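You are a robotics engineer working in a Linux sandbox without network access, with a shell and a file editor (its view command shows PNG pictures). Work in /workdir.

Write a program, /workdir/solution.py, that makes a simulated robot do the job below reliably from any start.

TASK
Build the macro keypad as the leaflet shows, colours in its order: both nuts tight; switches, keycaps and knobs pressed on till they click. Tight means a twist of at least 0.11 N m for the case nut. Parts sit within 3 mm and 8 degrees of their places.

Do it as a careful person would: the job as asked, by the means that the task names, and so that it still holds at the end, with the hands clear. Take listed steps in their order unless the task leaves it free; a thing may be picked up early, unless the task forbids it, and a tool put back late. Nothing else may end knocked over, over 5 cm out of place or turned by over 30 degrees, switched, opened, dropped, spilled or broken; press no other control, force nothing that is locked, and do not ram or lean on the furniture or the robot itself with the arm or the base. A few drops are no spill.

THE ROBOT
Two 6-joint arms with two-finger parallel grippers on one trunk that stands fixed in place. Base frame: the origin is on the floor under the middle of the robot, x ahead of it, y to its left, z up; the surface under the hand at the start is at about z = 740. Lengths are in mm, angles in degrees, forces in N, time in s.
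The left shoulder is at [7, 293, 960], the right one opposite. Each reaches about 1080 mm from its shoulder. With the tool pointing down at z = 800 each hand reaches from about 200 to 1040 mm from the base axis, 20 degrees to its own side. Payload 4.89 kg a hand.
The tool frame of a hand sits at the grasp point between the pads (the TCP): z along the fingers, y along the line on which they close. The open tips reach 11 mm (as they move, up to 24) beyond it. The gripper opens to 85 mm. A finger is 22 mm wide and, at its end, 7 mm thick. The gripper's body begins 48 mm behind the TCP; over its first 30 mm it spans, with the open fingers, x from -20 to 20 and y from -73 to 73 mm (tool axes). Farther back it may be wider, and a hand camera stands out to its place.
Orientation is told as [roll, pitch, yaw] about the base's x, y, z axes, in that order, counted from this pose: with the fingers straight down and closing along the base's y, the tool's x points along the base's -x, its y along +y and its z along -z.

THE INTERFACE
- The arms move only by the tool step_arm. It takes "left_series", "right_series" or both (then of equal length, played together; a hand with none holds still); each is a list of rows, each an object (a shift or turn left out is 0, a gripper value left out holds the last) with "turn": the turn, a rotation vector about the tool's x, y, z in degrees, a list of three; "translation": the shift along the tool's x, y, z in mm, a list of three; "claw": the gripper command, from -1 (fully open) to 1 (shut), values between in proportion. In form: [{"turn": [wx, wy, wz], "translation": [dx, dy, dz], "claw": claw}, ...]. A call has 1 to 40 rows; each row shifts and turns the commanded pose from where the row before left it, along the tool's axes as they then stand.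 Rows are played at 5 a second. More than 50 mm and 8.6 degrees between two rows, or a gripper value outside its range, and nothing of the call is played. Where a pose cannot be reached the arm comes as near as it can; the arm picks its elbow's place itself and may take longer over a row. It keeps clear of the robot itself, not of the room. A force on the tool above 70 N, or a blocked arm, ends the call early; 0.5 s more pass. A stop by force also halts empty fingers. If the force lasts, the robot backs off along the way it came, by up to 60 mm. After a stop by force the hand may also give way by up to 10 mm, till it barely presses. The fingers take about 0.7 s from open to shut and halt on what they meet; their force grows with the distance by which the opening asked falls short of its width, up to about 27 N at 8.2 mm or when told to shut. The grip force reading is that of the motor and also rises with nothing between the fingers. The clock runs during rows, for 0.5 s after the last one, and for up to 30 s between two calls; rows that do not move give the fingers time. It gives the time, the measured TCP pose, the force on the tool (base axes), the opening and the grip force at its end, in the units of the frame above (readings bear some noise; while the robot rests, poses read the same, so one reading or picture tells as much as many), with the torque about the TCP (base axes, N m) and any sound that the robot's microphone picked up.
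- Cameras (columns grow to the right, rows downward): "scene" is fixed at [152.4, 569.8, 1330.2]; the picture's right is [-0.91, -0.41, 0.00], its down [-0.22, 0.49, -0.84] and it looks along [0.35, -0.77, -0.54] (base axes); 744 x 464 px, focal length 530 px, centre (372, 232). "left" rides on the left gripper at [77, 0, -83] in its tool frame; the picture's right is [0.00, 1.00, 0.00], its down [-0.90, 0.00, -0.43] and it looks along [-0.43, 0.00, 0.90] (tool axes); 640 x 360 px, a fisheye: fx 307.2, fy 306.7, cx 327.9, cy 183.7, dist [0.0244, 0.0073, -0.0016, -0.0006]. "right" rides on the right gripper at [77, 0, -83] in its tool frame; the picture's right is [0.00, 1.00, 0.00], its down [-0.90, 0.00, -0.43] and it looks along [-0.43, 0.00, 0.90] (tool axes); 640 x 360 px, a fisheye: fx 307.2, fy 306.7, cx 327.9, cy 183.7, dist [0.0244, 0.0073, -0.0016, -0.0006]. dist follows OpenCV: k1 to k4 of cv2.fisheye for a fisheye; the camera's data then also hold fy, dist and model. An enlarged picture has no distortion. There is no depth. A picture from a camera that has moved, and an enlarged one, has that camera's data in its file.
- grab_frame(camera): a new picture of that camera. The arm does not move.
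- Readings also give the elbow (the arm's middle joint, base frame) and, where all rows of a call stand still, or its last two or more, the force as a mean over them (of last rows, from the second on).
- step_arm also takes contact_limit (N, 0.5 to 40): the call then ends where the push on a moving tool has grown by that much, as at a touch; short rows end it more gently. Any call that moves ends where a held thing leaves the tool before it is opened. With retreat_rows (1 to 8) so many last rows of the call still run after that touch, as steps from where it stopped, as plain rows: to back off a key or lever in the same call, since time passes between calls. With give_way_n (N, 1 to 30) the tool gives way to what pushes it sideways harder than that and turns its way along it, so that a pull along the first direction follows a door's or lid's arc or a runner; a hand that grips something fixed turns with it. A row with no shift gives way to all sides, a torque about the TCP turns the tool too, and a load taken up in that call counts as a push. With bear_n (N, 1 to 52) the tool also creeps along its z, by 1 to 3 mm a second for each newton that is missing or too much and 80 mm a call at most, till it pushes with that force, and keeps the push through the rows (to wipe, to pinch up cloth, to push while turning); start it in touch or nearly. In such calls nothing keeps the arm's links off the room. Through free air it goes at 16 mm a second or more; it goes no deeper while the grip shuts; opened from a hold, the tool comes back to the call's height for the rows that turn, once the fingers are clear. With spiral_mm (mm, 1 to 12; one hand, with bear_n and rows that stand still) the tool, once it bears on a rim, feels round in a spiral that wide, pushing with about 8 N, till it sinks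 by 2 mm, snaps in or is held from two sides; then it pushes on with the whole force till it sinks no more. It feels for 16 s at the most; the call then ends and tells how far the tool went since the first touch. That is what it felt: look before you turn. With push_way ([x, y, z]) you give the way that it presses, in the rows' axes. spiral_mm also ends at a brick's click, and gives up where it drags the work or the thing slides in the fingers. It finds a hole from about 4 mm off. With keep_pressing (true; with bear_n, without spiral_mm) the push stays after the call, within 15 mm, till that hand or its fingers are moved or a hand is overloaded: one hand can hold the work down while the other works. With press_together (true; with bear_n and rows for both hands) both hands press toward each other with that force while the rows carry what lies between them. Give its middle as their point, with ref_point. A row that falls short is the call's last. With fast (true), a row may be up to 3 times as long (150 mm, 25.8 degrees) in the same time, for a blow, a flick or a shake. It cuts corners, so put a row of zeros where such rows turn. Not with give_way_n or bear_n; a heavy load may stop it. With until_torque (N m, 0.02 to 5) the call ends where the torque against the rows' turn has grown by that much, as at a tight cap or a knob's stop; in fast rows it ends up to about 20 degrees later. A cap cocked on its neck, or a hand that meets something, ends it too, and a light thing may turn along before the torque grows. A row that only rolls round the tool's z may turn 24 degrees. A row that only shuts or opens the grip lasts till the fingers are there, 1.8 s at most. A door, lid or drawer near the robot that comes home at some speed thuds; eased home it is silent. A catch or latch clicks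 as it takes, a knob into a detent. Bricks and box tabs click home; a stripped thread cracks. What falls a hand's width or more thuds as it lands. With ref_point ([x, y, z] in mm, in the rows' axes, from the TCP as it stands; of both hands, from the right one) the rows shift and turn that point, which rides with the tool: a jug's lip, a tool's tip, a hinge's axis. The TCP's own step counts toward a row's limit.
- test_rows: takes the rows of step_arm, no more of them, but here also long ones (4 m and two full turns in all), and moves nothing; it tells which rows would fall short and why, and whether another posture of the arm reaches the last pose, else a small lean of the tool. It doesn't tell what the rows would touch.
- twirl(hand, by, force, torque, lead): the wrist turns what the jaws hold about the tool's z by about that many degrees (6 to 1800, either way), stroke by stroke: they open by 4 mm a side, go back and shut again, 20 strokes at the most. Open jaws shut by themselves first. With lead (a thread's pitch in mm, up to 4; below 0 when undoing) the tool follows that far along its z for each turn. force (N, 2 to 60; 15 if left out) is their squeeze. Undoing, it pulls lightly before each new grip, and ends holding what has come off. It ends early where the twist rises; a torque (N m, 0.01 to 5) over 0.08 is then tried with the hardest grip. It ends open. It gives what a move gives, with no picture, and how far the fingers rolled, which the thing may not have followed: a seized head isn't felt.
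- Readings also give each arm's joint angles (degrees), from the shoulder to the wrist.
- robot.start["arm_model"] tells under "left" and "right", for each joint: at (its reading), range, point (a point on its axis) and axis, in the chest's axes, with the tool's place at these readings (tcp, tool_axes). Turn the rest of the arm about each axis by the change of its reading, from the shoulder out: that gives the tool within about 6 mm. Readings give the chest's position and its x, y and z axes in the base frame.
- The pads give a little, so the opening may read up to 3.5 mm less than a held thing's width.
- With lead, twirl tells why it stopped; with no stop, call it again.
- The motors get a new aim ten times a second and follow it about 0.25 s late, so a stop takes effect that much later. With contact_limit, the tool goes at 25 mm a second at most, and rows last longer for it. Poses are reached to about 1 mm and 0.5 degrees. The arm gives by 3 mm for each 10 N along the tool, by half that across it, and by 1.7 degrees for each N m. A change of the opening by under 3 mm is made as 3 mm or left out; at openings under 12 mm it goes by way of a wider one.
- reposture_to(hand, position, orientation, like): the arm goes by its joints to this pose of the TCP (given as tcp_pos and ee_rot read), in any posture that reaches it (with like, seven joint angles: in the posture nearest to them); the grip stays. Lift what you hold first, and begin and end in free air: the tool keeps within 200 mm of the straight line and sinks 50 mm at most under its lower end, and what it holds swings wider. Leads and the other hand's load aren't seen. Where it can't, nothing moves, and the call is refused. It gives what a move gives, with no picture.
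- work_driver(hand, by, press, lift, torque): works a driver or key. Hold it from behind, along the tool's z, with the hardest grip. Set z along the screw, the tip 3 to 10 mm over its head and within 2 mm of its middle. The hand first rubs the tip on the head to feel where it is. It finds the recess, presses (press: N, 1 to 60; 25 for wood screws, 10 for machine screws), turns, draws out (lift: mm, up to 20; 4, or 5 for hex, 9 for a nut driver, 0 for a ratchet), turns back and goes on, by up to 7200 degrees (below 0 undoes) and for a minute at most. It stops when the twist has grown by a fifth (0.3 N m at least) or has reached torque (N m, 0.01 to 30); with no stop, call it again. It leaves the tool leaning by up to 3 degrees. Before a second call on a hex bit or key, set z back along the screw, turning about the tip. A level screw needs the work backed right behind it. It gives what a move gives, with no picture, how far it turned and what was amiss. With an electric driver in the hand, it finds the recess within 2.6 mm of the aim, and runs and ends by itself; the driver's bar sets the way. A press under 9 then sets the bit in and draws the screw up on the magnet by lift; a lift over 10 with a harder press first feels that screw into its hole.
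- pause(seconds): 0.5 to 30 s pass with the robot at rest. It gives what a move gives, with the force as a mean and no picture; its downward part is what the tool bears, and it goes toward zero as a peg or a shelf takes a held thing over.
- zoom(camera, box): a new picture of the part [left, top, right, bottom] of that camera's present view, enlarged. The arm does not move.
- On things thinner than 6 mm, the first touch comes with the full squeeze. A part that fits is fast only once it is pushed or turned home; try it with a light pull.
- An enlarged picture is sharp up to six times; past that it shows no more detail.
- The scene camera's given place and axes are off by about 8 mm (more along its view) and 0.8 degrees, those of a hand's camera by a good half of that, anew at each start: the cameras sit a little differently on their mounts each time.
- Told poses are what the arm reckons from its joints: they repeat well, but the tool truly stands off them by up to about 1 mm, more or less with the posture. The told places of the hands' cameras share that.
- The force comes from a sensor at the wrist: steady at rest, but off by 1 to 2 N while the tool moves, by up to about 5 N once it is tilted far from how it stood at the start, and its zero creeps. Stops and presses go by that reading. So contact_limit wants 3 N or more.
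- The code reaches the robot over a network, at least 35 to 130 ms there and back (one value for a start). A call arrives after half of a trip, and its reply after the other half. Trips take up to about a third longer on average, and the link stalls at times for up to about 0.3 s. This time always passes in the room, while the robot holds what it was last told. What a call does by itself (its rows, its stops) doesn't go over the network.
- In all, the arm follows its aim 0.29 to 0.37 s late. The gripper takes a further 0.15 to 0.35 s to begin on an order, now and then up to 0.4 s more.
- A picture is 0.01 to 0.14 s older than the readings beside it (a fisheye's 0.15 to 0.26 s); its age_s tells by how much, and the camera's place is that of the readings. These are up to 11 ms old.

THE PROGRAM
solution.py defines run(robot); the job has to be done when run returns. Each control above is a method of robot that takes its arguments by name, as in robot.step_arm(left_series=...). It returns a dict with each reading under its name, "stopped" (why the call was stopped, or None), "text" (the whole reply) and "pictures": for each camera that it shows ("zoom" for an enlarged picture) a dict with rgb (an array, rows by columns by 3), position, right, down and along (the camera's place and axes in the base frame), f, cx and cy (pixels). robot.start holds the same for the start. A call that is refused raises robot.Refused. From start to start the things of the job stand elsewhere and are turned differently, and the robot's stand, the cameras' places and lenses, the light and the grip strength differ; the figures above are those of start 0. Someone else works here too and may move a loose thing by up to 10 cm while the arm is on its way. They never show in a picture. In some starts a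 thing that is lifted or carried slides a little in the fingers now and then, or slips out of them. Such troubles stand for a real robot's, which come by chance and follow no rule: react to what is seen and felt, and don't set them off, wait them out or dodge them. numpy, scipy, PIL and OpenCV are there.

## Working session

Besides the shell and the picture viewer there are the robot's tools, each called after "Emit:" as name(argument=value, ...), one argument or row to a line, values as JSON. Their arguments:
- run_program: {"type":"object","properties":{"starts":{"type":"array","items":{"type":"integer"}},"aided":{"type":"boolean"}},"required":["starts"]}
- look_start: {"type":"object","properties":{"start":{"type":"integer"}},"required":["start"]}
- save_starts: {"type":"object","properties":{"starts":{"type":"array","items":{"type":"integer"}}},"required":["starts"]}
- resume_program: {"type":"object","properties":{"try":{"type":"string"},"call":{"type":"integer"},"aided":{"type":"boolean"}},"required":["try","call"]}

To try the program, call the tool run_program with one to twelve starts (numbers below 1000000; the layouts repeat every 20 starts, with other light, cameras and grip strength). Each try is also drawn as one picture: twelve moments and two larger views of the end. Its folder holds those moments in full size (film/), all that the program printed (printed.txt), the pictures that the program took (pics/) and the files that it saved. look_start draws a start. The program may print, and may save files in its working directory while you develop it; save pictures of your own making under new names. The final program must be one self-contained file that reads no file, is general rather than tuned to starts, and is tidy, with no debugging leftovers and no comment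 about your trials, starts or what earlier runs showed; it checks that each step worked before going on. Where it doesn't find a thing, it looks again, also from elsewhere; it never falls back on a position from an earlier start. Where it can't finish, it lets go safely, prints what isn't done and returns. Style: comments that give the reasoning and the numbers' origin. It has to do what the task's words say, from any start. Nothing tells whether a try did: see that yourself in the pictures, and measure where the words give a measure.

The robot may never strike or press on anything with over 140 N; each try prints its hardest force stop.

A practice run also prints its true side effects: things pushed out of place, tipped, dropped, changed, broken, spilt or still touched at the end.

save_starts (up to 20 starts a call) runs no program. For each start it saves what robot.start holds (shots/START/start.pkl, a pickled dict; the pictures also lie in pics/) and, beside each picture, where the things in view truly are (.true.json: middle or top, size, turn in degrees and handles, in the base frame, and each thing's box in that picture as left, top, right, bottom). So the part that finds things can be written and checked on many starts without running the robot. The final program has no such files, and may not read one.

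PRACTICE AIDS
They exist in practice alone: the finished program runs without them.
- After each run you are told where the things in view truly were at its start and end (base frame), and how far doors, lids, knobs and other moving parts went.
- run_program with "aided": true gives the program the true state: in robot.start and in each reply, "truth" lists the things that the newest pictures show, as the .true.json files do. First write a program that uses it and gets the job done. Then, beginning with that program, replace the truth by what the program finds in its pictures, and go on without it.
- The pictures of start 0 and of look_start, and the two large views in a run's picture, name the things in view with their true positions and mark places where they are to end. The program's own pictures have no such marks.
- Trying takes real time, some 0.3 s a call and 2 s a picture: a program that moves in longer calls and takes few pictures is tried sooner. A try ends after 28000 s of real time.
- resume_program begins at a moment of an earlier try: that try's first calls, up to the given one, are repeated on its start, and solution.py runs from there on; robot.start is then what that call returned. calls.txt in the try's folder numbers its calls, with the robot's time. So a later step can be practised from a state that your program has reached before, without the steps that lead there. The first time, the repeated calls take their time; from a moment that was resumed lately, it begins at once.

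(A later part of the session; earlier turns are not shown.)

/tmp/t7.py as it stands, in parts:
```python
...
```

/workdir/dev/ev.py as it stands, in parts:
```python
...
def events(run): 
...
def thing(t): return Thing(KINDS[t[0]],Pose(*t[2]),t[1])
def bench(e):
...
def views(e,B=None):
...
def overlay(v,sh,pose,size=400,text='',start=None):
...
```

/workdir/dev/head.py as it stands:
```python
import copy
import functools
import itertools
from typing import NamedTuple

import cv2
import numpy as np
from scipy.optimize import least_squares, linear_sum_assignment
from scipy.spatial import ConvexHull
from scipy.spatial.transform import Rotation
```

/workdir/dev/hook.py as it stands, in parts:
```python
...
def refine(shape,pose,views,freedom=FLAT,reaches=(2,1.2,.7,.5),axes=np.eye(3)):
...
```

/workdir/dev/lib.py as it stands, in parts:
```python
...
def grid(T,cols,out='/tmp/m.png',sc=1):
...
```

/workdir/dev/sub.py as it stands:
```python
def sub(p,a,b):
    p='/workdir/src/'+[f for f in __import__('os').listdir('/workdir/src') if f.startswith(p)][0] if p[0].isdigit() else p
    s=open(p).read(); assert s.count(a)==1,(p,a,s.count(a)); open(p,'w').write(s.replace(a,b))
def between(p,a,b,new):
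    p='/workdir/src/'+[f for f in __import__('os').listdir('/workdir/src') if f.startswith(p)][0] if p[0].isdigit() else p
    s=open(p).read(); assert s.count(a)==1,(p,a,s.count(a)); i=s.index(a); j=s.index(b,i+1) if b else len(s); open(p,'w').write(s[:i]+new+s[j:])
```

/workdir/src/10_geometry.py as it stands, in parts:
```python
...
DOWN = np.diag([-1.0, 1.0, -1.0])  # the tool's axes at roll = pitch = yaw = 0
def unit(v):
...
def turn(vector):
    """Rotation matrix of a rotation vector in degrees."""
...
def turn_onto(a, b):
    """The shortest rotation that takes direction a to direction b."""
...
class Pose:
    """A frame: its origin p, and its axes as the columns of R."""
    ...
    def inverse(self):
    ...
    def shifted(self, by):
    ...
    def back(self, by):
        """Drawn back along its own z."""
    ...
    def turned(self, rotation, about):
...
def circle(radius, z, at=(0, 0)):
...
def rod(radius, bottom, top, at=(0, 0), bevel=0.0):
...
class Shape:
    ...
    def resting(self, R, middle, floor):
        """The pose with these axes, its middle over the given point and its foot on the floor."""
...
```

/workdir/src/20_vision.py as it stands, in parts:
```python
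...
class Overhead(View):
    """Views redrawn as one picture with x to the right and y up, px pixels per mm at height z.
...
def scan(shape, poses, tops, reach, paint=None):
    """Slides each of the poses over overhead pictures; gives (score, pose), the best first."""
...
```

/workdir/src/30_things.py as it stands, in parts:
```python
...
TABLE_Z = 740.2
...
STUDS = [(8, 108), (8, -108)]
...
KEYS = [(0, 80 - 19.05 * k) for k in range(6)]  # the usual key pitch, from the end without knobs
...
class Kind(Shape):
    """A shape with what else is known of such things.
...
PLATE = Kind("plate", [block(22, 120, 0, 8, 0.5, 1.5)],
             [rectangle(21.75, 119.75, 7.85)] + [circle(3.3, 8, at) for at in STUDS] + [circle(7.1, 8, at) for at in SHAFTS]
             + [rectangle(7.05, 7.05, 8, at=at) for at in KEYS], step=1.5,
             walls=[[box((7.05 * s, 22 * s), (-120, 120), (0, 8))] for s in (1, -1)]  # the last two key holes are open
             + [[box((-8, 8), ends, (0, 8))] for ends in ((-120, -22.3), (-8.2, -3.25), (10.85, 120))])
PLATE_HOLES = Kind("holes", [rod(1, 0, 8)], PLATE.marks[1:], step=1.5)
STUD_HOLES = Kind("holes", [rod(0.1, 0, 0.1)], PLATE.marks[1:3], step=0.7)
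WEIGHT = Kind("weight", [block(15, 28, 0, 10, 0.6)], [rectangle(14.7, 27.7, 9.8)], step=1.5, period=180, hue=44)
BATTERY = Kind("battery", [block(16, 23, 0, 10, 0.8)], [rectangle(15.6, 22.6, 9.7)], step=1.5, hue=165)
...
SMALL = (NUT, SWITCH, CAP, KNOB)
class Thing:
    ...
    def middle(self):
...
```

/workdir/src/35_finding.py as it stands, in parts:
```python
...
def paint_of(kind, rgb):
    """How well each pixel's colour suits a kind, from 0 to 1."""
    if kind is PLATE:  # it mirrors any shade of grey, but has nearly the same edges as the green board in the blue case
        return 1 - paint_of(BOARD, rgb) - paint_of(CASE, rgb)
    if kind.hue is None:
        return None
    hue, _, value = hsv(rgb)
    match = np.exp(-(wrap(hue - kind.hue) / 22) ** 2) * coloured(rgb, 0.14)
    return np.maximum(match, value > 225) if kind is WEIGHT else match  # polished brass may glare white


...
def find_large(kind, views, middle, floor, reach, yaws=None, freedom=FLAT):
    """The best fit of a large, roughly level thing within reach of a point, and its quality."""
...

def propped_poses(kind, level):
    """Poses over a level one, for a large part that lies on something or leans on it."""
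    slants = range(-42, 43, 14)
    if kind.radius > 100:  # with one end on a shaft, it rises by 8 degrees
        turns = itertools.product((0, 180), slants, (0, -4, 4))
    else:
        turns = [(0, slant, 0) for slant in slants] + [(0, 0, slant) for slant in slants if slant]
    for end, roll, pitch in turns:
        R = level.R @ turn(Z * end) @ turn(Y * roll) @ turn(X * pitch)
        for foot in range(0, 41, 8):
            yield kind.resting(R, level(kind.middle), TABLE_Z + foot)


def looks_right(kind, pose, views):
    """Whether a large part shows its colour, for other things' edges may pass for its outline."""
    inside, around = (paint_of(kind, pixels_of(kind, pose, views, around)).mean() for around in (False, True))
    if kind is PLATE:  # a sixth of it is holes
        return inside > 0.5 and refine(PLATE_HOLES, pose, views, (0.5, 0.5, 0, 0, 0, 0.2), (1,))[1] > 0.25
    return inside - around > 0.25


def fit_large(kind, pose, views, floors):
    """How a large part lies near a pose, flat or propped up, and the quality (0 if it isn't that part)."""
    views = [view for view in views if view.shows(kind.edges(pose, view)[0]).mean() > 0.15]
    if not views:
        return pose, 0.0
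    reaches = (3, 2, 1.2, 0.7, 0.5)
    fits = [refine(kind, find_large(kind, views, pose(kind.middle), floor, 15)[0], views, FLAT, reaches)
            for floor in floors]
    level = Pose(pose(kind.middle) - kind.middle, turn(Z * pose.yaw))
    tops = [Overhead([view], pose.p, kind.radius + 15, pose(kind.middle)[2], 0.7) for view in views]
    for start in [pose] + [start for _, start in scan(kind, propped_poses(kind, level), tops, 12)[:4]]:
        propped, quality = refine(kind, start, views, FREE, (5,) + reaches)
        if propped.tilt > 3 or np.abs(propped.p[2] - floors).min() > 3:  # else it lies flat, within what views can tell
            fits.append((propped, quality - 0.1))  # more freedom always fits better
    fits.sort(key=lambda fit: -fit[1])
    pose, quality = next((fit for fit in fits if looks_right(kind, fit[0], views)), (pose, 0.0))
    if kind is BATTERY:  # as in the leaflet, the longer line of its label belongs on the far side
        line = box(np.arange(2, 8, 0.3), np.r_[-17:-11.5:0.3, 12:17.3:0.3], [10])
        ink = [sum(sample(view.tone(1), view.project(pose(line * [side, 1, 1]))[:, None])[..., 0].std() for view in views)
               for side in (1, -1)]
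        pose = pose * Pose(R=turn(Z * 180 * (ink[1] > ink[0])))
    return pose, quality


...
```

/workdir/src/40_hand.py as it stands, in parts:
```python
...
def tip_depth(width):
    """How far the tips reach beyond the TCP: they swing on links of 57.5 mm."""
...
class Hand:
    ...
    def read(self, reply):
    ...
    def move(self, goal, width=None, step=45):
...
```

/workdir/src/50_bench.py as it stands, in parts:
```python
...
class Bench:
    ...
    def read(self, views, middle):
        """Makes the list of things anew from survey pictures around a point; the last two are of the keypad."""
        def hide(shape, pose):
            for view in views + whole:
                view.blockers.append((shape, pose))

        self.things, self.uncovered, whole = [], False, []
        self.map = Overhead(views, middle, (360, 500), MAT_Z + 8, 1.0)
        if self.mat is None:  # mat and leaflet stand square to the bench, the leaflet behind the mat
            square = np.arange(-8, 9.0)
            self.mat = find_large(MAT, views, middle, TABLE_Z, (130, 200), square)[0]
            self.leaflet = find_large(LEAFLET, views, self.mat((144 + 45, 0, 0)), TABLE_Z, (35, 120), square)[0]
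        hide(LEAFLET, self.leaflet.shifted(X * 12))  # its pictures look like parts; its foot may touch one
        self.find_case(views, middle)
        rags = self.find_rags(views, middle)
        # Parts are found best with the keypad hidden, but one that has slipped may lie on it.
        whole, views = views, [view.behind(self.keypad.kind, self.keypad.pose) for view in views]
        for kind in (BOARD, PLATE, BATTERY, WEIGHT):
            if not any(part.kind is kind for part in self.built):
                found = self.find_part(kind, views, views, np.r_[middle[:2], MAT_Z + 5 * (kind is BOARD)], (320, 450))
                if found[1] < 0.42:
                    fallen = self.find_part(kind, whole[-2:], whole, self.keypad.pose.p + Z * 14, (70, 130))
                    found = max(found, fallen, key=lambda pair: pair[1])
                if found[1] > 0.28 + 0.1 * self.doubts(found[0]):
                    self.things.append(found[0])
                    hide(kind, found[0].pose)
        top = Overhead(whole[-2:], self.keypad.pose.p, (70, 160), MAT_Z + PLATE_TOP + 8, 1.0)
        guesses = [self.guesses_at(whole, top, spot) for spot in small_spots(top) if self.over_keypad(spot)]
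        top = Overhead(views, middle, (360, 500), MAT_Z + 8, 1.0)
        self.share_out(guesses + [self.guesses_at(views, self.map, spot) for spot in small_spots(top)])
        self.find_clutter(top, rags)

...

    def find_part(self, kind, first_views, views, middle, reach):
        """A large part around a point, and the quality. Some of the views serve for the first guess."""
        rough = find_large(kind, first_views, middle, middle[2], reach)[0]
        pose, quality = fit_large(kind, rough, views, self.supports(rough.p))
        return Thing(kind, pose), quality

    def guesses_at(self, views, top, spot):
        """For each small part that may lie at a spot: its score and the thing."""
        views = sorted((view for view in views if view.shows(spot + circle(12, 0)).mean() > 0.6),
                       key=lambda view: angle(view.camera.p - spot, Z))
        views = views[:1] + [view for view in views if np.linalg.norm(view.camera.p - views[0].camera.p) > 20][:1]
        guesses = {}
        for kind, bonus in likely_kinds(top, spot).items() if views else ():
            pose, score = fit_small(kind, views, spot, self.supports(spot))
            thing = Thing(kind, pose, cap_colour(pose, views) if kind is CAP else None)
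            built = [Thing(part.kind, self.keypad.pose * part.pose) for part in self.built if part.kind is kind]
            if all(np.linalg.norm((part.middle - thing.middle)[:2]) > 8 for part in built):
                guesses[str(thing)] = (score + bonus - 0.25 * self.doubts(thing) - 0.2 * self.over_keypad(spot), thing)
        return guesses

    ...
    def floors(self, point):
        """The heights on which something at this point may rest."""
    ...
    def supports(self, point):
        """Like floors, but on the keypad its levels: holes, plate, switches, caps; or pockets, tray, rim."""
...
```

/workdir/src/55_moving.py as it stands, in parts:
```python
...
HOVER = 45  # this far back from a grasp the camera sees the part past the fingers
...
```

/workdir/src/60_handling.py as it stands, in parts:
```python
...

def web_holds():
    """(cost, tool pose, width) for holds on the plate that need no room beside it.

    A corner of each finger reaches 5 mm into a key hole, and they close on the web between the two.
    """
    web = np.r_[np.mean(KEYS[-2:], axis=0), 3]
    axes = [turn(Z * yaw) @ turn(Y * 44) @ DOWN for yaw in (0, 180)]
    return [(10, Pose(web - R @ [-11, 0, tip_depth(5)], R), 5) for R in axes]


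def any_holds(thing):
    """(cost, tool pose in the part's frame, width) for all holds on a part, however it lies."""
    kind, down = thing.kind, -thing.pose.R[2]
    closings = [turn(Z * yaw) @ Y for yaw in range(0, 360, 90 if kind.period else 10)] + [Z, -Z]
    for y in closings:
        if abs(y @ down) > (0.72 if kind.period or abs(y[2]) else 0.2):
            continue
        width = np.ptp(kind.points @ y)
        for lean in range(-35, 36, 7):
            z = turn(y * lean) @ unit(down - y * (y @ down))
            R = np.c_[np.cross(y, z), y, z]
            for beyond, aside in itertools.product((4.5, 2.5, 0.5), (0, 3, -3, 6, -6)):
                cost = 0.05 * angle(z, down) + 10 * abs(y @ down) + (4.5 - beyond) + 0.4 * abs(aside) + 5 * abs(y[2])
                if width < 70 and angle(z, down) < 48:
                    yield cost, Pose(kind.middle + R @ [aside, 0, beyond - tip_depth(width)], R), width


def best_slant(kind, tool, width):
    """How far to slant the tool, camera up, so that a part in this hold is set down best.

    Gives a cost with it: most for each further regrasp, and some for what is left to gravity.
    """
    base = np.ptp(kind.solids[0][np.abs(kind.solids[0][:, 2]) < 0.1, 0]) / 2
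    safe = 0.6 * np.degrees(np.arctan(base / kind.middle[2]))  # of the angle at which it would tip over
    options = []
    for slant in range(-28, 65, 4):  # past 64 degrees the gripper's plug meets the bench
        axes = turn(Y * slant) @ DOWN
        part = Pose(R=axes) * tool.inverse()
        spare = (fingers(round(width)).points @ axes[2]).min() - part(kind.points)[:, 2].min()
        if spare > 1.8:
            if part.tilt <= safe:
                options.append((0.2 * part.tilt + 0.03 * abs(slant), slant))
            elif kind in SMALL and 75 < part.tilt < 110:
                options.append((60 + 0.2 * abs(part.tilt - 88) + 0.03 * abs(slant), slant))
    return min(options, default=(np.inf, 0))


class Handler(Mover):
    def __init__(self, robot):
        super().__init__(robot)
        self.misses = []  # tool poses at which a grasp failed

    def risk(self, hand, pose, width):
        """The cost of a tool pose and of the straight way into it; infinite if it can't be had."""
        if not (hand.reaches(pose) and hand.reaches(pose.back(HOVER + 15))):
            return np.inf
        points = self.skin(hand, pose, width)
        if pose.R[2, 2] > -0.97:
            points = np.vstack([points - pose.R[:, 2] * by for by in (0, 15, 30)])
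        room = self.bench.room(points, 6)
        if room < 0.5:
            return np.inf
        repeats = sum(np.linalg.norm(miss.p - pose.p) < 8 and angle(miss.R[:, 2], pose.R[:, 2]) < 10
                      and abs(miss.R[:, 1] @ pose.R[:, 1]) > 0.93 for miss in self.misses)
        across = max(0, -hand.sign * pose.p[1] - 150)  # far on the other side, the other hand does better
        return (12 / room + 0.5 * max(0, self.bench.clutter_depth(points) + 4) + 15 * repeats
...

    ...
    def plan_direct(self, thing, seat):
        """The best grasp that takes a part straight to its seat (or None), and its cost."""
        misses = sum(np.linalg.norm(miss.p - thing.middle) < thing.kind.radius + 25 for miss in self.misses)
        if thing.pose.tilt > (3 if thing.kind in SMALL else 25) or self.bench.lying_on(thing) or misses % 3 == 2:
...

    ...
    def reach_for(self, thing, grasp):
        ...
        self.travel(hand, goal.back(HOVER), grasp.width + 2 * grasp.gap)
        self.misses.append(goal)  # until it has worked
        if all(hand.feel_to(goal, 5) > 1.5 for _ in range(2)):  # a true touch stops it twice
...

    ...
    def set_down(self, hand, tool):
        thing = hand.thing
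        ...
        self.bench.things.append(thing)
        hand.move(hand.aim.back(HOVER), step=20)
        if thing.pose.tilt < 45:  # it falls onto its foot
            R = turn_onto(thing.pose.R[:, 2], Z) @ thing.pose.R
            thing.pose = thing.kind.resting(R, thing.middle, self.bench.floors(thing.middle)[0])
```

```bash
cd /workdir; export OMP_NUM_THREADS=1 OPENBLAS_NUM_THREADS=1; python - <<'E'
exec(open('dev/sub.py').read())
sub('30','''STUD_HOLES = Kind("holes", [rod(0.1, 0, 0.1)], PLATE.marks[1:3], step=0.7)
''','''STUD_HOLES = Kind("holes", [rod(0.1, 0, 0.1)], [circle(3.3, z, at) for at in STUDS for z in (0, 8)], step=0.7)
PLATE_FLIP = Pose((0, 0, 8), turn(Y * 180))  # upside down it is the same, but for the stud holes
''')
sub('35','''def propped_poses(kind, level):
    """Poses over a level one, for a large part that lies on something or leans on it."""
    slants = range(-42, 43, 14)
''','''def find_holes(views, middle, reach):
    """A first guess at the plate, whose outline is too like the edges of mat and case for a wide search."""
    top = Overhead(views, middle, np.add(reach, 60), middle[2] + 8, 0.7)
    poses = [Pose(middle, turn(Z * yaw)) for yaw in range(0, 360, 4)]
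    return scan(PLATE_HOLES, poses, [top], reach, paint_of(PLATE, top.rgb))[0][1]


def propped_poses(kind, level):
    """Poses over a level one, for a large part that lies on something or leans on it."""
    slants = range(-48, 49, 12)
''')
sub('35','''    reaches = (3, 2, 1.2, 0.7, 0.5)
    fits = [refine(kind, find_large(kind, views, pose(kind.middle), floor, 15)''','''    if pose.tilt > 90 and kind is PLATE:
        pose = pose * PLATE_FLIP
    reaches = (3, 2, 1.2, 0.7, 0.5)
    fits = [refine(kind, find_large(kind, views, pose(kind.middle), floor, 15)''')
sub('35','''    if kind is BATTERY:  # as in the leaflet''','''    if kind is PLATE:
        up, down = (refine(STUD_HOLES, way, views, (0.5, 0.5, 0, 0, 0, 0.2), (1,))[1] for way in (pose, pose * PLATE_FLIP))
        pose = pose * PLATE_FLIP if down > up + 0.05 else pose
    if kind is BATTERY:  # as in the leaflet''')
sub('50','''        rough = find_large(kind, first_views, middle, middle[2], reach)[0]
''','''        rough = (find_holes(first_views, middle, reach) if kind is PLATE
                 else find_large(kind, first_views, middle, middle[2], reach)[0])
''')
between('60','def web_holds():','def any_holds','''def web_holds():
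    """(cost, tool pose, width) for holds on the plate that need no room beside it.

    A corner of each finger reaches 5 mm into a key hole, and they close on the web between the two.
    From its underside they lean with the camera low, which leaves them the way to turn it over.
    """
    web = np.r_[np.mean(KEYS[-2:], axis=0), 3]
    return [(10, face * Pose(web - R @ [-11 * side, 0, tip_depth(5)], R), 5)
            for face, side in ((Pose(), 1), (PLATE_FLIP, -1))
            for R in (turn(Z * yaw) @ turn(Y * 44 * side) @ DOWN for yaw in (0, 180))]


''')
sub('60','''    safe = 0.6 * np.degrees(np.arctan(base / kind.middle[2]))  # of the angle at which it would tip over
''','''    tipping = np.degrees(np.arctan(base / kind.middle[2]))  # from a greater tilt it falls onto its side
''')
sub('60','''            if part.tilt <= safe:
''','''            if part.tilt <= (0.6 * tipping if kind in SMALL else tipping - 5):
''')
sub('60','''        if thing.pose.tilt < 45:  # it falls onto its foot
            R = turn_onto(thing.pose.R[:, 2], Z) @ thing.pose.R
            thing.pose = thing.kind.resting(R, thing.middle, self.bench.floors(thing.middle)[0])
''','''        if thing.pose.tilt < 75:  # it tips over its lowest edge onto its foot
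            edge = min(thing.pose(thing.kind.points), key=lambda point: point[2])
            thing.pose = thing.pose.turned(turn_onto(thing.pose.R[:, 2], Z), edge)
            thing.pose = thing.kind.resting(thing.pose.R, thing.middle, self.bench.floors(thing.middle)[0])
''')
sub('60',"self.misses = []  # tool poses at which a grasp failed","self.misses = []  # for each grasp that failed: the tool's pose, and where the part lay")
sub('60',"> 0.93 for miss in self.misses)","> 0.93 for miss, _ in self.misses)")
sub('60',"misses = sum(np.linalg.norm(miss.p - thing.middle) < thing.kind.radius + 25 for miss in self.misses)","misses = sum(np.linalg.norm(place - thing.middle) < 15 for _, place in self.misses)")
sub('60',"self.misses.append(goal)  # until","self.misses.append((goal, thing.middle))  # until")
E
cat > /tmp/t10.py <<'E'
exec(open('/workdir/dev/ev.py').read())
for c,t,w in web_holds(): 
    r=best_slant(PLATE,t,w); print(r,(Pose(R=turn(Y*r[1])@DOWN)*t.inverse()).tilt)
for run in sys.argv[1:]:
  for e in events(run):
    if e['tag']!='fit_large' or e['kind']!='plate' or len(e['views'])>4 or e['quality']==0: continue
    V=views(e); pose=Pose(*e['result'])
    print(run,e['views'][-1]['id'],pose,[round(refine(STUD_HOLES, way, V, (0.5, 0.5, 0, 0, 0, 0.2), (1,))[1],2) for way in (pose, pose * PLATE_FLIP)])
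E
python /tmp/t10.py 027_start3 027_start6 026_start1 026_start9 026_start12; python /tmp/t7.py 027_3:303,512 | cut -c1-250
```

```text
(1.32, 44) 1.0662870725463422e-15
(1.32, 44) 1.0662870725463422e-15
(16.32, 64) 72.0
(16.320000000000007, 64) 72.00000000000003
027_start3 173 [879.1 -46.1 748.2] y0.1 t0.0 [0.38, 0.15]
027_start3 214 [743.  -44.8 764.4] y0.1 t45.9 [0.47, 0.18]
027_start3 229 [553.1 -46.9 740.2] y-179.9 t0.0 [0.43, 0.11]
027_start3 269 [604.4 -40.1 745.9] y-12.5 t8.1 [0.09, 0.3]
027_start3 419 [742.7 -24.2 765.7] y-0.0 t47.8 [0.1, 0.37]
027_start3 434 [553.4 -32.  740.2] y179.3 t0.0 [0.13, 0.34]
027_start6 139 [729.3 -46.4 748.2] y0.1 t0.0 [0.45, 0.16]
027_start6 180 [584.5 -46.9 771.4] y0.3 t31.3 [0.35, 0.11]
027_start6 195 [718.3 -45.3 748.2] y0.2 t0.0 [0.43, 0.1]
027_start6 235 [605.4 -51.1 760.5] y2.0 t26.9 [0.51, 0.2]
027_start6 268 [605.4 -51.9 760.1] y2.1 t27.2 [0.42, 0.1]
027_start6 301 [605.6 -51.3 760.6] y2.1 t26.0 [0.43, 0.19]
027_start6 316 [719.1 -44.7 748.2] y-0.3 t0.0 [0.39, 0.15]
027_start6 331 [ 388.  -119.1  740.2] y-0.2 t0.0 [0.41, 0.14]
027_start6 372 [550.4 -47.4 780.5] y1.3 t33.2 [0.43, 0.11]
027_start6 387 [718.7 -45.9 748.2] y0.3 t0.0 [0.41, 0.1]
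027_start6 402 [ 388.  -120.2  740.2] y-0.0 t0.0 [0.4, 0.06]
026_start1 136 [729.5   3.1 748.2] y-0.2 t0.0 [0.43, 0.08]
026_start9 218 [ 829.3 -146.7  748.2] y-0.1 t0.0 [0.48, 0.1]
026_start12 139 [879.8 -46.5 750.1] y0.0 t1.3 [0.4, 0.14]
7_start3 303 built 3 found 15 / 17 strays [] [707.1 -46.4 748.2] y0.0 t0.0 69 
   pla 0.35 [747.1 -23.7 771.3] y-0.7 t130.6 14s | pla 0.35 [747.1 -23.7 771.3] y-0.7 t130.6 9s
7_start3 512 built 3 found 16 / 17 strays [] [707.3 -46.6 748.2] y-0.0 t0.0 62 
   pla 0.44 [551.9 -47.3 749.6] y-177.4 t169.9 10s
```

```bash
cd /workdir; ls runs/027_start3/state*; sed -n 300,305p runs/027_start3/calls.txt; X='STOP=4' python dev/build.py resume 027_start3 303
```

```text
runs/027_start3/state0039.pkl
runs/027_start3/state0094.pkl
runs/027_start3/state0111.pkl
runs/027_start3/state0145.pkl
runs/027_start3/state0167.pkl
runs/027_start3/state0208.pkl
runs/027_start3/state0263.pkl
runs/027_start3/state0303.pkl
runs/027_start3/state0325.pkl
runs/027_start3/state0347.pkl
runs/027_start3/state0369.pkl
runs/027_start3/state0391.pkl
runs/027_start3/state0413.pkl
runs/027_start3/state0512.pkl
runs/027_start3/state0534.pkl
runs/027_start3/state0556.pkl
300 556.8 s step_arm
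301 559.1 s step_arm
302 559.2 s zoom
303 559.4 s zoom
304 593.1 s step_arm
305 593.2 s zoom
2032 lines
```

Emit:
resume_program(
  try="027_start3",
  call=303,
)

```text
start 3: the program ran to its end; ended at 1007 s after 191 calls; force stops 0; side effects: mp key red on the floor; picture: runs/028_start3/film.png
truly, at the start (base frame, mm): brass weight middle [785.0, -10.0, 753.0], turned 176.0 degrees; battery pack middle [870.0, 227.0, 753.0], turned -111.0 degrees; circuit board middle [801.0, -47.0, 769.0], turned -90.0 degrees; switch plate middle [879.0, -47.0, 752.0], turned -90.0 degrees; case nut middle [874.0, -201.0, 756.0], turned -33.0 degrees; case nut middle [880.0, -363.0, 756.0], turned -99.0 degrees; keypad switch middle [711.0, 267.0, 757.0], turned 130.0 degrees; keypad switch middle [681.0, 117.0, 757.0], turned -10.0 degrees; keypad switch middle [715.0, 117.0, 757.0], turned 141.0 degrees; keypad switch middle [625.0, 244.0, 757.0], turned -26.0 degrees; keypad switch middle [585.0, 124.0, 749.0], turned 51.0 degrees; keypad switch middle [625.0, 175.0, 757.0], turned 151.0 degrees; red blank keycap middle [619.0, -109.0, 754.0], turned -23.0 degrees; orange blank keycap middle [466.0, -267.0, 746.0], turned -131.0 degrees; yellow blank keycap middle [651.0, -175.0, 754.0], turned 130.0 degrees; green blank keycap middle [625.0, -343.0, 754.0], turned -127.0 degrees
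truly, at the end (base frame, mm): brass weight middle [708.0, -2.0, 758.0], turned -90.0 degrees; battery pack middle [708.0, -92.0, 758.0], turned -90.0 degrees; circuit board middle [707.0, -47.0, 774.0], turned -90.0 degrees; switch plate middle [542.0, -197.0, 762.0], turned -88.0 degrees; case nut middle [874.0, -201.0, 756.0], turned -33.0 degrees; case nut middle [880.0, -363.0, 756.0], turned -99.0 degrees; keypad switch middle [711.0, 267.0, 757.0], turned 130.0 degrees; keypad switch middle [681.0, 117.0, 757.0], turned -10.0 degrees; keypad switch middle [715.0, 117.0, 757.0], turned 141.0 degrees; keypad switch middle [625.0, 244.0, 757.0], turned -26.0 degrees; keypad switch middle [585.0, 124.0, 749.0], turned 51.0 degrees; keypad switch middle [625.0, 175.0, 757.0], turned 151.0 degrees; red blank keycap middle [-399.0, 87.0, 6.0], turned 12.0 degrees; orange blank keycap middle [466.0, -267.0, 746.0], turned -131.0 degrees; yellow blank keycap middle [651.0, -177.0, 754.0], turned 129.0 degrees; green blank keycap middle [625.0, -343.0, 754.0], turned -127.0 degrees
plate, attempt 1: the fingers touched something on their way to the plate
plate, attempt 2: no plate is to be seen
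plate, attempt 3: no plate is to be seen
plate, attempt 4: no plate is to be seen
plate, attempt 5: no plate is to be seen
plate, attempt 6: no plate is to be seen
Stopped because no plate is to be seen. Not built in: plate.
built 3 sim 1007.4
```

```bash
cd /workdir; cat runs/028_start3/log.txt | cut -c1-150 | head -24; ls runs/028_start3/film
```

```text
   579 c325    fit plate [742.1 -61.5 759.3] y0.3 t48.4 q0.28 d [-10.75  -2.22  11.09]
   579 c325    fit plate [747.4 -24.3 770.1] y-1.9 t131.0 q0.35 d [-2.63 -0.45  7.9 ]
   579 c325 survey [707.1 -46.7 748.2] y0.1 t0.0 {'pla': 1, 'kno': 2, 'nut': 2, 'ora': 1, 'yel': 1, 'swi': 6, 'gre': 1, 'blu': 1, 'whi': 1}
   649 c340 leaflet ['red', 'orange', 'yellow', 'green', 'blue', 'white']
   649 c340 TAKE plate
   653 c346    fit plate [747.8 -23.4 770.7] y0.7 t129.8 q0.60 d [0.41 0.89 0.57]
   653 c346   pick plate right [757.5 -29.  790.6] y-0.0 t6.2 w 5 gap 2 risk 11.4
   665 c348    feel left 0.2 F [ 0.7  2.3 -0.6] off [0.27 0.26] 
   668 c350    picked w 4.8
   668 c350   set down plate [496.8 -32.5 761.1] y0.0 t72.0 tool [519.1 -38.2 763.3] y0.0 t64.0
   674 c352    feel left 0.1 F [ 2.2  1.9 -2.7] off [-0.24 -0.63]  at [-210.29   15.23   21.28] r 0
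   676 c353    feel left 0.5 F [ 1.8  1.5 -2.6] off [-0.29 -0.73]  at [-209.99   15.33   13.21] r 0
   685 c361    fit plate [483.  -29.4 748.2] y7.1 t180.0 q0.60 d [-28.95   2.33   8.  ]
   685 c361   pick plate right [473.5 -34.3 768.4] y-5.3 t44.0 w 5 gap 2 risk 11.5
   700 c363    feel left 0.2 F [ 1.6  3.2 -1.4] off [-0.03 -0.48] 
   703 c365    picked w 4.8
   703 c365   set down plate [ 542.4 -197.4  760.9] y0.0 t72.0 tool [ 564.5 -203.1  763.3] y0.0 t64.0
   710 c367    feel left -0.9 F [ 1.9  2.4 -2.1] off [ 0.83 -0.61]  at [-165.44 -149.63   19.51] r 0
   712 c368    feel left 0.3 F [0.7 2.4 1.8] off [-0.16 -0.61]  at [-164.86 -149.67   12.72] r 0
   723 c376    fit plate [ 549.6 -198.5  770.9] y5.7 t131.2 q0.26 d [-7.65 -1.74 30.65]
   723 c376   pick plate left [ 540.6 -205.1  790.8] y-178.4 t5.1 w 5 gap 2 risk 13.6
   746 c380    feel left 18.5 F [-0.3  1.7  1.5] off [-0.95 -0.04] stop
   747 c381    feel left 18.5 F [-0.7  1.6  1.3] off [-0.94 -0.14] stop
   747 c381 TROUBLE the fingers touched something on their way to the plate
00_0s.png
01_26s.png
02_85s.png
03_112s.png
04_177s.png
05_222s.png
06_313s.png
07_419s.png
08_542s.png
09_683s.png
10_856s.png
11_1007s.png
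```

View /workdir/runs/028_start3/film.png

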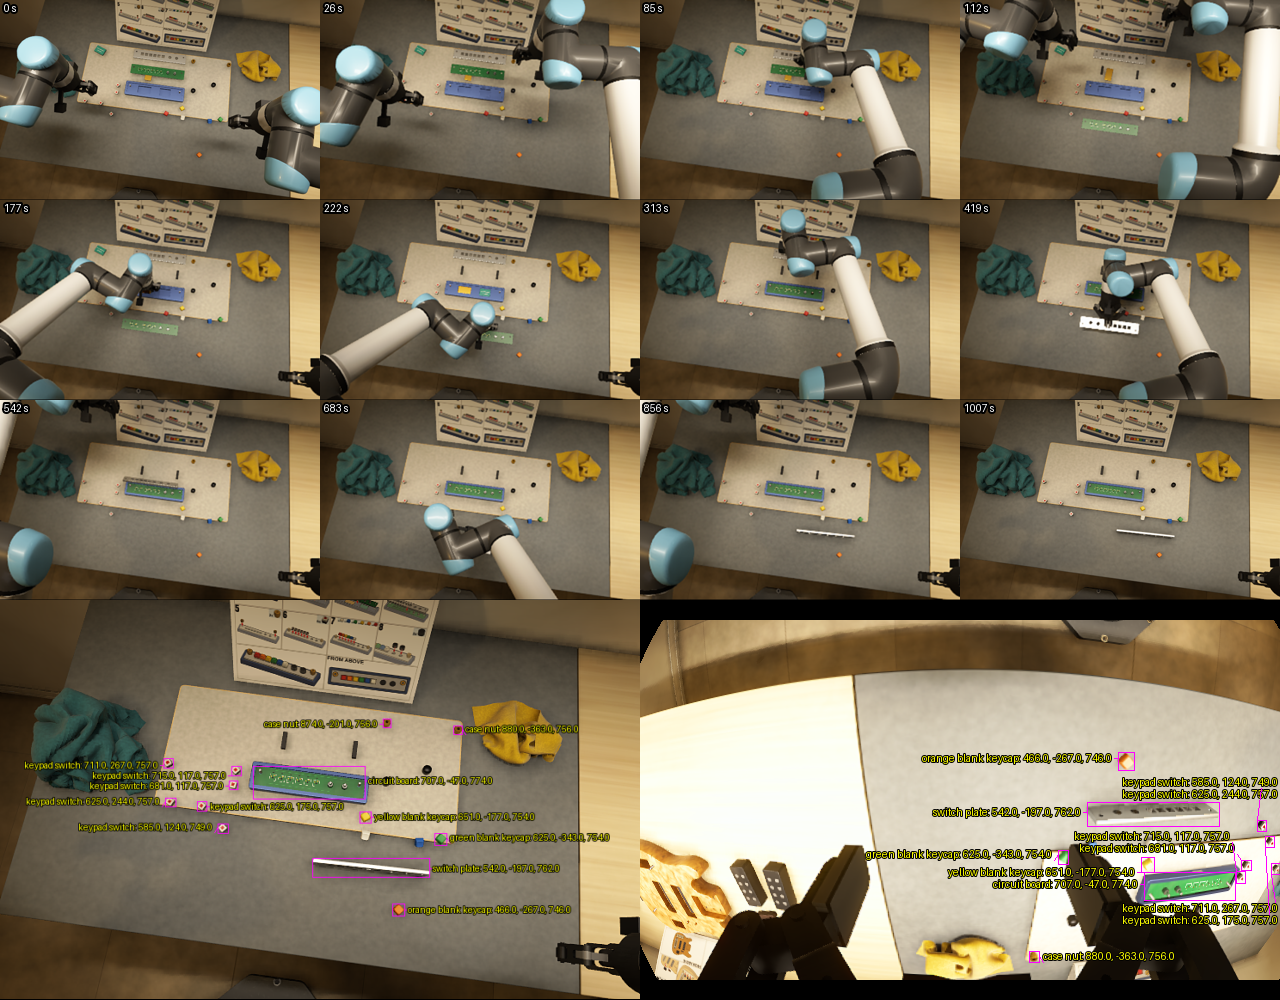

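```bash
cd /workdir; export OMP_NUM_THREADS=1 OPENBLAS_NUM_THREADS=1; python - <<'E'
exec(open('dev/sub.py').read())
between('35','def propped_poses(kind, level):','def looks_right','''def propped_poses(kind, level):
    """Poses over a level one, for a large part that lies on something, leans on it or stands on edge."""
    slants = range(-48, 49, 12)
    if kind.radius > 100:  # with one end on a shaft, it rises by 8 degrees
        turns = list(itertools.product((0, 180), slants, (0, -4, 4)))
    else:
        turns = [(0, slant, 0) for slant in slants] + [(0, 0, slant) for slant in slants if slant]
    for end, roll, pitch in turns + list(itertools.product((0, 180), (-90, -68, 68, 90), [0])):
        R = level.R @ turn(Z * end) @ turn(Y * roll) @ turn(X * pitch)
        for foot in range(0, 41 if abs(roll) < 50 else 9, 8):
            yield kind.resting(R, level(kind.middle), TABLE_Z + foot)


''')
sub('35','''tops, 12)[:4]]:''','''tops, 20)[:4]]:''')
sub('60','''            for face, side in ((Pose(), 1), (PLATE_FLIP, -1))
            for R in (turn(Z * yaw) @ turn(Y * 44 * side) @ DOWN for yaw in (0, 180))]''','''            for face, side, lean in ((Pose(), 1, 44), (PLATE_FLIP, -1, -48))
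            for R in (turn(Z * yaw) @ turn(Y * lean) @ DOWN for yaw in (0, 180))]''')
sub('60','''        hand.move(hand.aim.back(HOVER), step=20)
        if thing.pose.tilt < 75:''','''        if thing.kind is PLATE and thing.pose.tilt > 45:  # rising fingers would push it back over its edge
            hand.move(hand.aim.shifted(-25 * unit(hand.aim.R[:, 2] * [1, 1, 0])), step=3)
        hand.move(hand.aim.back(HOVER), step=20)
        if thing.pose.tilt < 75:''')
sub('50','''        self.things, self.uncovered, whole = [], False, []
''','''        former, self.things, self.uncovered, whole = self.things, [], False, []
''')
sub('50','''                    fallen = self.find_part(kind, whole[-2:], whole, self.keypad.pose.p + Z * 14, (70, 130))
                    found = max(found, fallen, key=lambda pair: pair[1])
''','''                    fallen = self.find_part(kind, whole[-2:], whole, self.keypad.pose.p + Z * 14, (70, 130))
                    stayed = [self.fit_part(kind, thing.pose, whole) for thing in former if thing.kind is kind]
                    found = max(found, fallen, *stayed, key=lambda pair: pair[1])
''')
between('50','    def find_part(self','    def guesses_at','''    def find_part(self, kind, first_views, views, middle, reach):
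        """A large part around a point, and the quality. Some of the views serve for the first guess."""
        if kind is PLATE:
            return self.fit_part(kind, find_holes(first_views, middle, reach), views)
        return self.fit_part(kind, find_large(kind, first_views, middle, middle[2], reach)[0], views)

    def fit_part(self, kind, rough, views):
        pose, quality = fit_large(kind, rough, views, self.supports(rough(kind.middle)))
        return Thing(kind, pose), quality

''')
E
cat > /tmp/t10.py <<'E'
exec(open('/workdir/dev/ev.py').read())
for c,t,w in web_holds(): 
    r=best_slant(PLATE,t,w); print(r,(Pose(R=turn(Y*r[1])@DOWN)*t.inverse()).tilt)
for run in sys.argv[1:]:
  for e in events(run):
    if e['tag']!='fit_large' or e['kind']!='plate' or e['views'][-1]['id'] not in (346,361,376): continue
    V=views(e); t=time.time()
    print(run,e['views'][-1]['id'],Pose(*e['result']),fit_large(PLATE,Pose(*e['start']),V,e['floors']),time.time()-t)
E
python /tmp/t10.py 028_start3
```

```text
(1.32, 44) 1.0662870725463422e-15
(1.32, 44) 1.0662870725463422e-15
(15.520000000000001, 64) 68.0
(15.520000000000003, 64) 68.00000000000001
028_start3 346 [747.8 -23.4 770.7] y0.7 t129.8 ([747.8 -23.4 770.7] y0.7 t129.8, 0.5968762667526702) 5.599781274795532
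028_start3 361 [483.  -29.4 748.2] y7.1 t180.0 ([483.  -29.4 748.2] y7.1 t180.0, 0.6023066639806813) 6.225347995758057
028_start3 376 [ 549.6 -198.5  770.9] y5.7 t131.2 ([ 544.  -176.6  763.6] y14.9 t86.0, 0.42689793175611457) 6.249240875244141
```

```bash
cd /workdir; export OMP_NUM_THREADS=1 OPENBLAS_NUM_THREADS=1; cat > /tmp/t10.py <<'E'
exec(open('/workdir/dev/ev.py').read())
for e in events('028_start3'):
    if e['tag']!='fit_large' or e['kind']!='plate' or e['views'][-1]['id'] not in (376,): continue
    V=views(e); r=fit_large(PLATE,Pose(*e['start']),V,e['floors']); print(Pose(*e['start']),r[0].R)
    grid([overlay(v,PLATE,r[0],400) for v in V],4)
E
python /tmp/t10.py
```

```text
[ 557.3 -196.7  740.2] y-0.2 t0.0 [[ 0.06 -0.04 -1.  ]
 [ 0.23  0.97 -0.03]
 [ 0.97 -0.23  0.07]]
```

View /tmp/m.png

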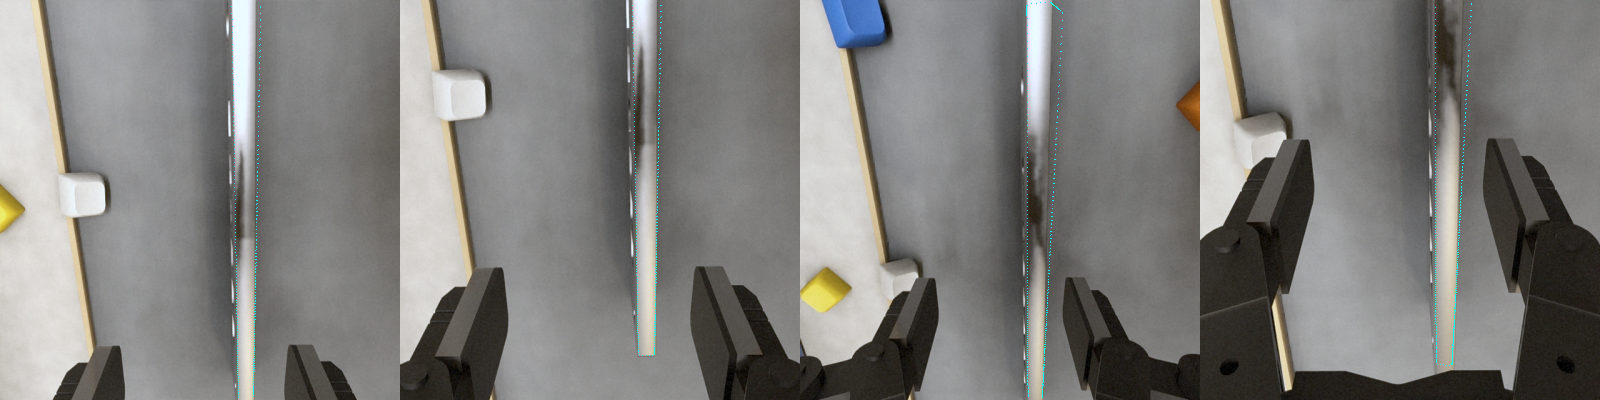

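```bash
cd /workdir; X='STOP=4; ATTEMPTS=2' python dev/build.py resume 027_start3 303
```

```text
2038 lines
```

Emit:
resume_program(
  try="027_start3",
  call=303,
)

```text
start 3: the program ran to its end; ended at 692 s after 65 calls; force stops 0; side effects: mp key red on the floor; picture: runs/029_start3/film.png
truly, at the start (base frame, mm): brass weight middle [785.0, -10.0, 753.0], turned 176.0 degrees; battery pack middle [870.0, 227.0, 753.0], turned -111.0 degrees; circuit board middle [801.0, -47.0, 769.0], turned -90.0 degrees; switch plate middle [879.0, -47.0, 752.0], turned -90.0 degrees; case nut middle [874.0, -201.0, 756.0], turned -33.0 degrees; case nut middle [880.0, -363.0, 756.0], turned -99.0 degrees; keypad switch middle [711.0, 267.0, 757.0], turned 130.0 degrees; keypad switch middle [681.0, 117.0, 757.0], turned -10.0 degrees; keypad switch middle [715.0, 117.0, 757.0], turned 141.0 degrees; keypad switch middle [625.0, 244.0, 757.0], turned -26.0 degrees; keypad switch middle [585.0, 124.0, 749.0], turned 51.0 degrees; keypad switch middle [625.0, 175.0, 757.0], turned 151.0 degrees; red blank keycap middle [619.0, -109.0, 754.0], turned -23.0 degrees; orange blank keycap middle [466.0, -267.0, 746.0], turned -131.0 degrees; yellow blank keycap middle [651.0, -175.0, 754.0], turned 130.0 degrees; green blank keycap middle [625.0, -343.0, 754.0], turned -127.0 degrees
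truly, at the end (base frame, mm): circuit board middle [707.0, -47.0, 774.0], turned -90.0 degrees; switch plate middle [708.0, -47.0, 769.0], turned -90.0 degrees; case nut middle [874.0, -201.0, 756.0], turned -33.0 degrees; case nut middle [880.0, -363.0, 756.0], turned -99.0 degrees; keypad switch middle [711.0, 267.0, 757.0], turned 130.0 degrees; keypad switch middle [681.0, 117.0, 757.0], turned -10.0 degrees; keypad switch middle [715.0, 117.0, 757.0], turned 141.0 degrees; keypad switch middle [625.0, 244.0, 757.0], turned -26.0 degrees; keypad switch middle [585.0, 124.0, 749.0], turned 51.0 degrees; keypad switch middle [625.0, 175.0, 757.0], turned 151.0 degrees; orange blank keycap middle [466.0, -267.0, 746.0], turned -131.0 degrees; yellow blank keycap middle [651.0, -177.0, 754.0], turned 129.0 degrees; green blank keycap middle [625.0, -343.0, 754.0], turned -127.0 degrees; blue blank keycap middle [611.0, -298.0, 750.0], turned 99.0 degrees; white blank keycap middle [611.0, -182.0, 750.0], turned -94.0 degrees; encoder knob middle [736.0, -214.0, 757.0], turned -129.0 degrees
built 4 sim 691.5
```

```bash
cd /workdir; cat runs/029_start3/log.txt | cut -c1-150 | head -44
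```

```text
   580 c325    fit plate [752.8 -60.7 748.2] y0.0 t0.0 q0.00 d [0. 0. 0.]
   580 c325    fit plate [747.6 -24.3 767.4] y-1.9 t131.1 q0.34 d [-2.15 -0.68  5.16]
   580 c325 survey [706.9 -46.5 748.2] y0.1 t0.0 {'pla': 1, 'kno': 2, 'nut': 2, 'ora': 1, 'yel': 1, 'swi': 6, 'gre': 1, 'blu': 1, 'whi': 1}
   617 c328 leaflet ['red', 'orange', 'yellow', 'green', 'blue', 'white']
   617 c328 TAKE plate
   621 c334    fit plate [748.  -23.3 770.3] y0.2 t129.9 q0.61 d [0.36 1.   2.94]
   621 c334   pick plate right [756.1 -29.  791.1] y-0.0 t2.1 w 5 gap 4 risk 15.7
   633 c336    feel left 0.2 F [ 0.4  1.8 -1.2] off [0.54 0.14] 
   636 c338    picked w 4.8
   636 c338   set down plate [495.9 -32.7 760.8] y0.0 t68.0 tool [518.6 -38.4 763.1] y0.0 t64.0
   642 c340    feel left 0.3 F [ 2.3  2.3 -2.9] off [ 0.47 -0.22]  at [-210.51   14.41   20.32] r 0
   644 c341    feel left 0.2 F [ 2.   2.3 -2.5] off [ 0.2  -0.12]  at [-210.72   14.3    12.27] r 0
   657 c350    fit plate [511.3 -33.8 740.2] y1.7 t0.0 q0.59 d [ 1.64 -1.17 -0.  ]
   657 c350   pick plate right [511.3 -33.8 764.3] y91.7 t0.0 w 44 gap 4 risk 3.3
   668 c352    feel left -0.0 F [ 0.9  1.9 -1.4] off [0.27 0.47] 
   672 c354    picked w 43.9
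   675 c357    keypad q0.71 d [1.01 0.04] [708.  -46.4 748.2] y0.1 t0.0
   675 c359    check_hold plate q0.69 d [-0.39 -0.1  -0.  ] rot [ 0.16 -0.03 -0.13]
   675 c359    check_hold plate q0.70 d [-0.15 -0.05 -0.38] rot [ 0.08  0.17 -0.08]
   681 c362    feel left -0.5 F [ 0.6  2.  -3.3] off [-0.18 -0.11]  at [-0.21 -0.21 18.9 ] r 90
   685 c366    seat_error plate q0.80 d [-0.27  0.26 -1.38] rot [ 0.42 -0.02  0.16]
   692 c368 END built 4 real 334
```

```bash
cd /workdir
python dev/build.py
```

```text
2038 lines
```

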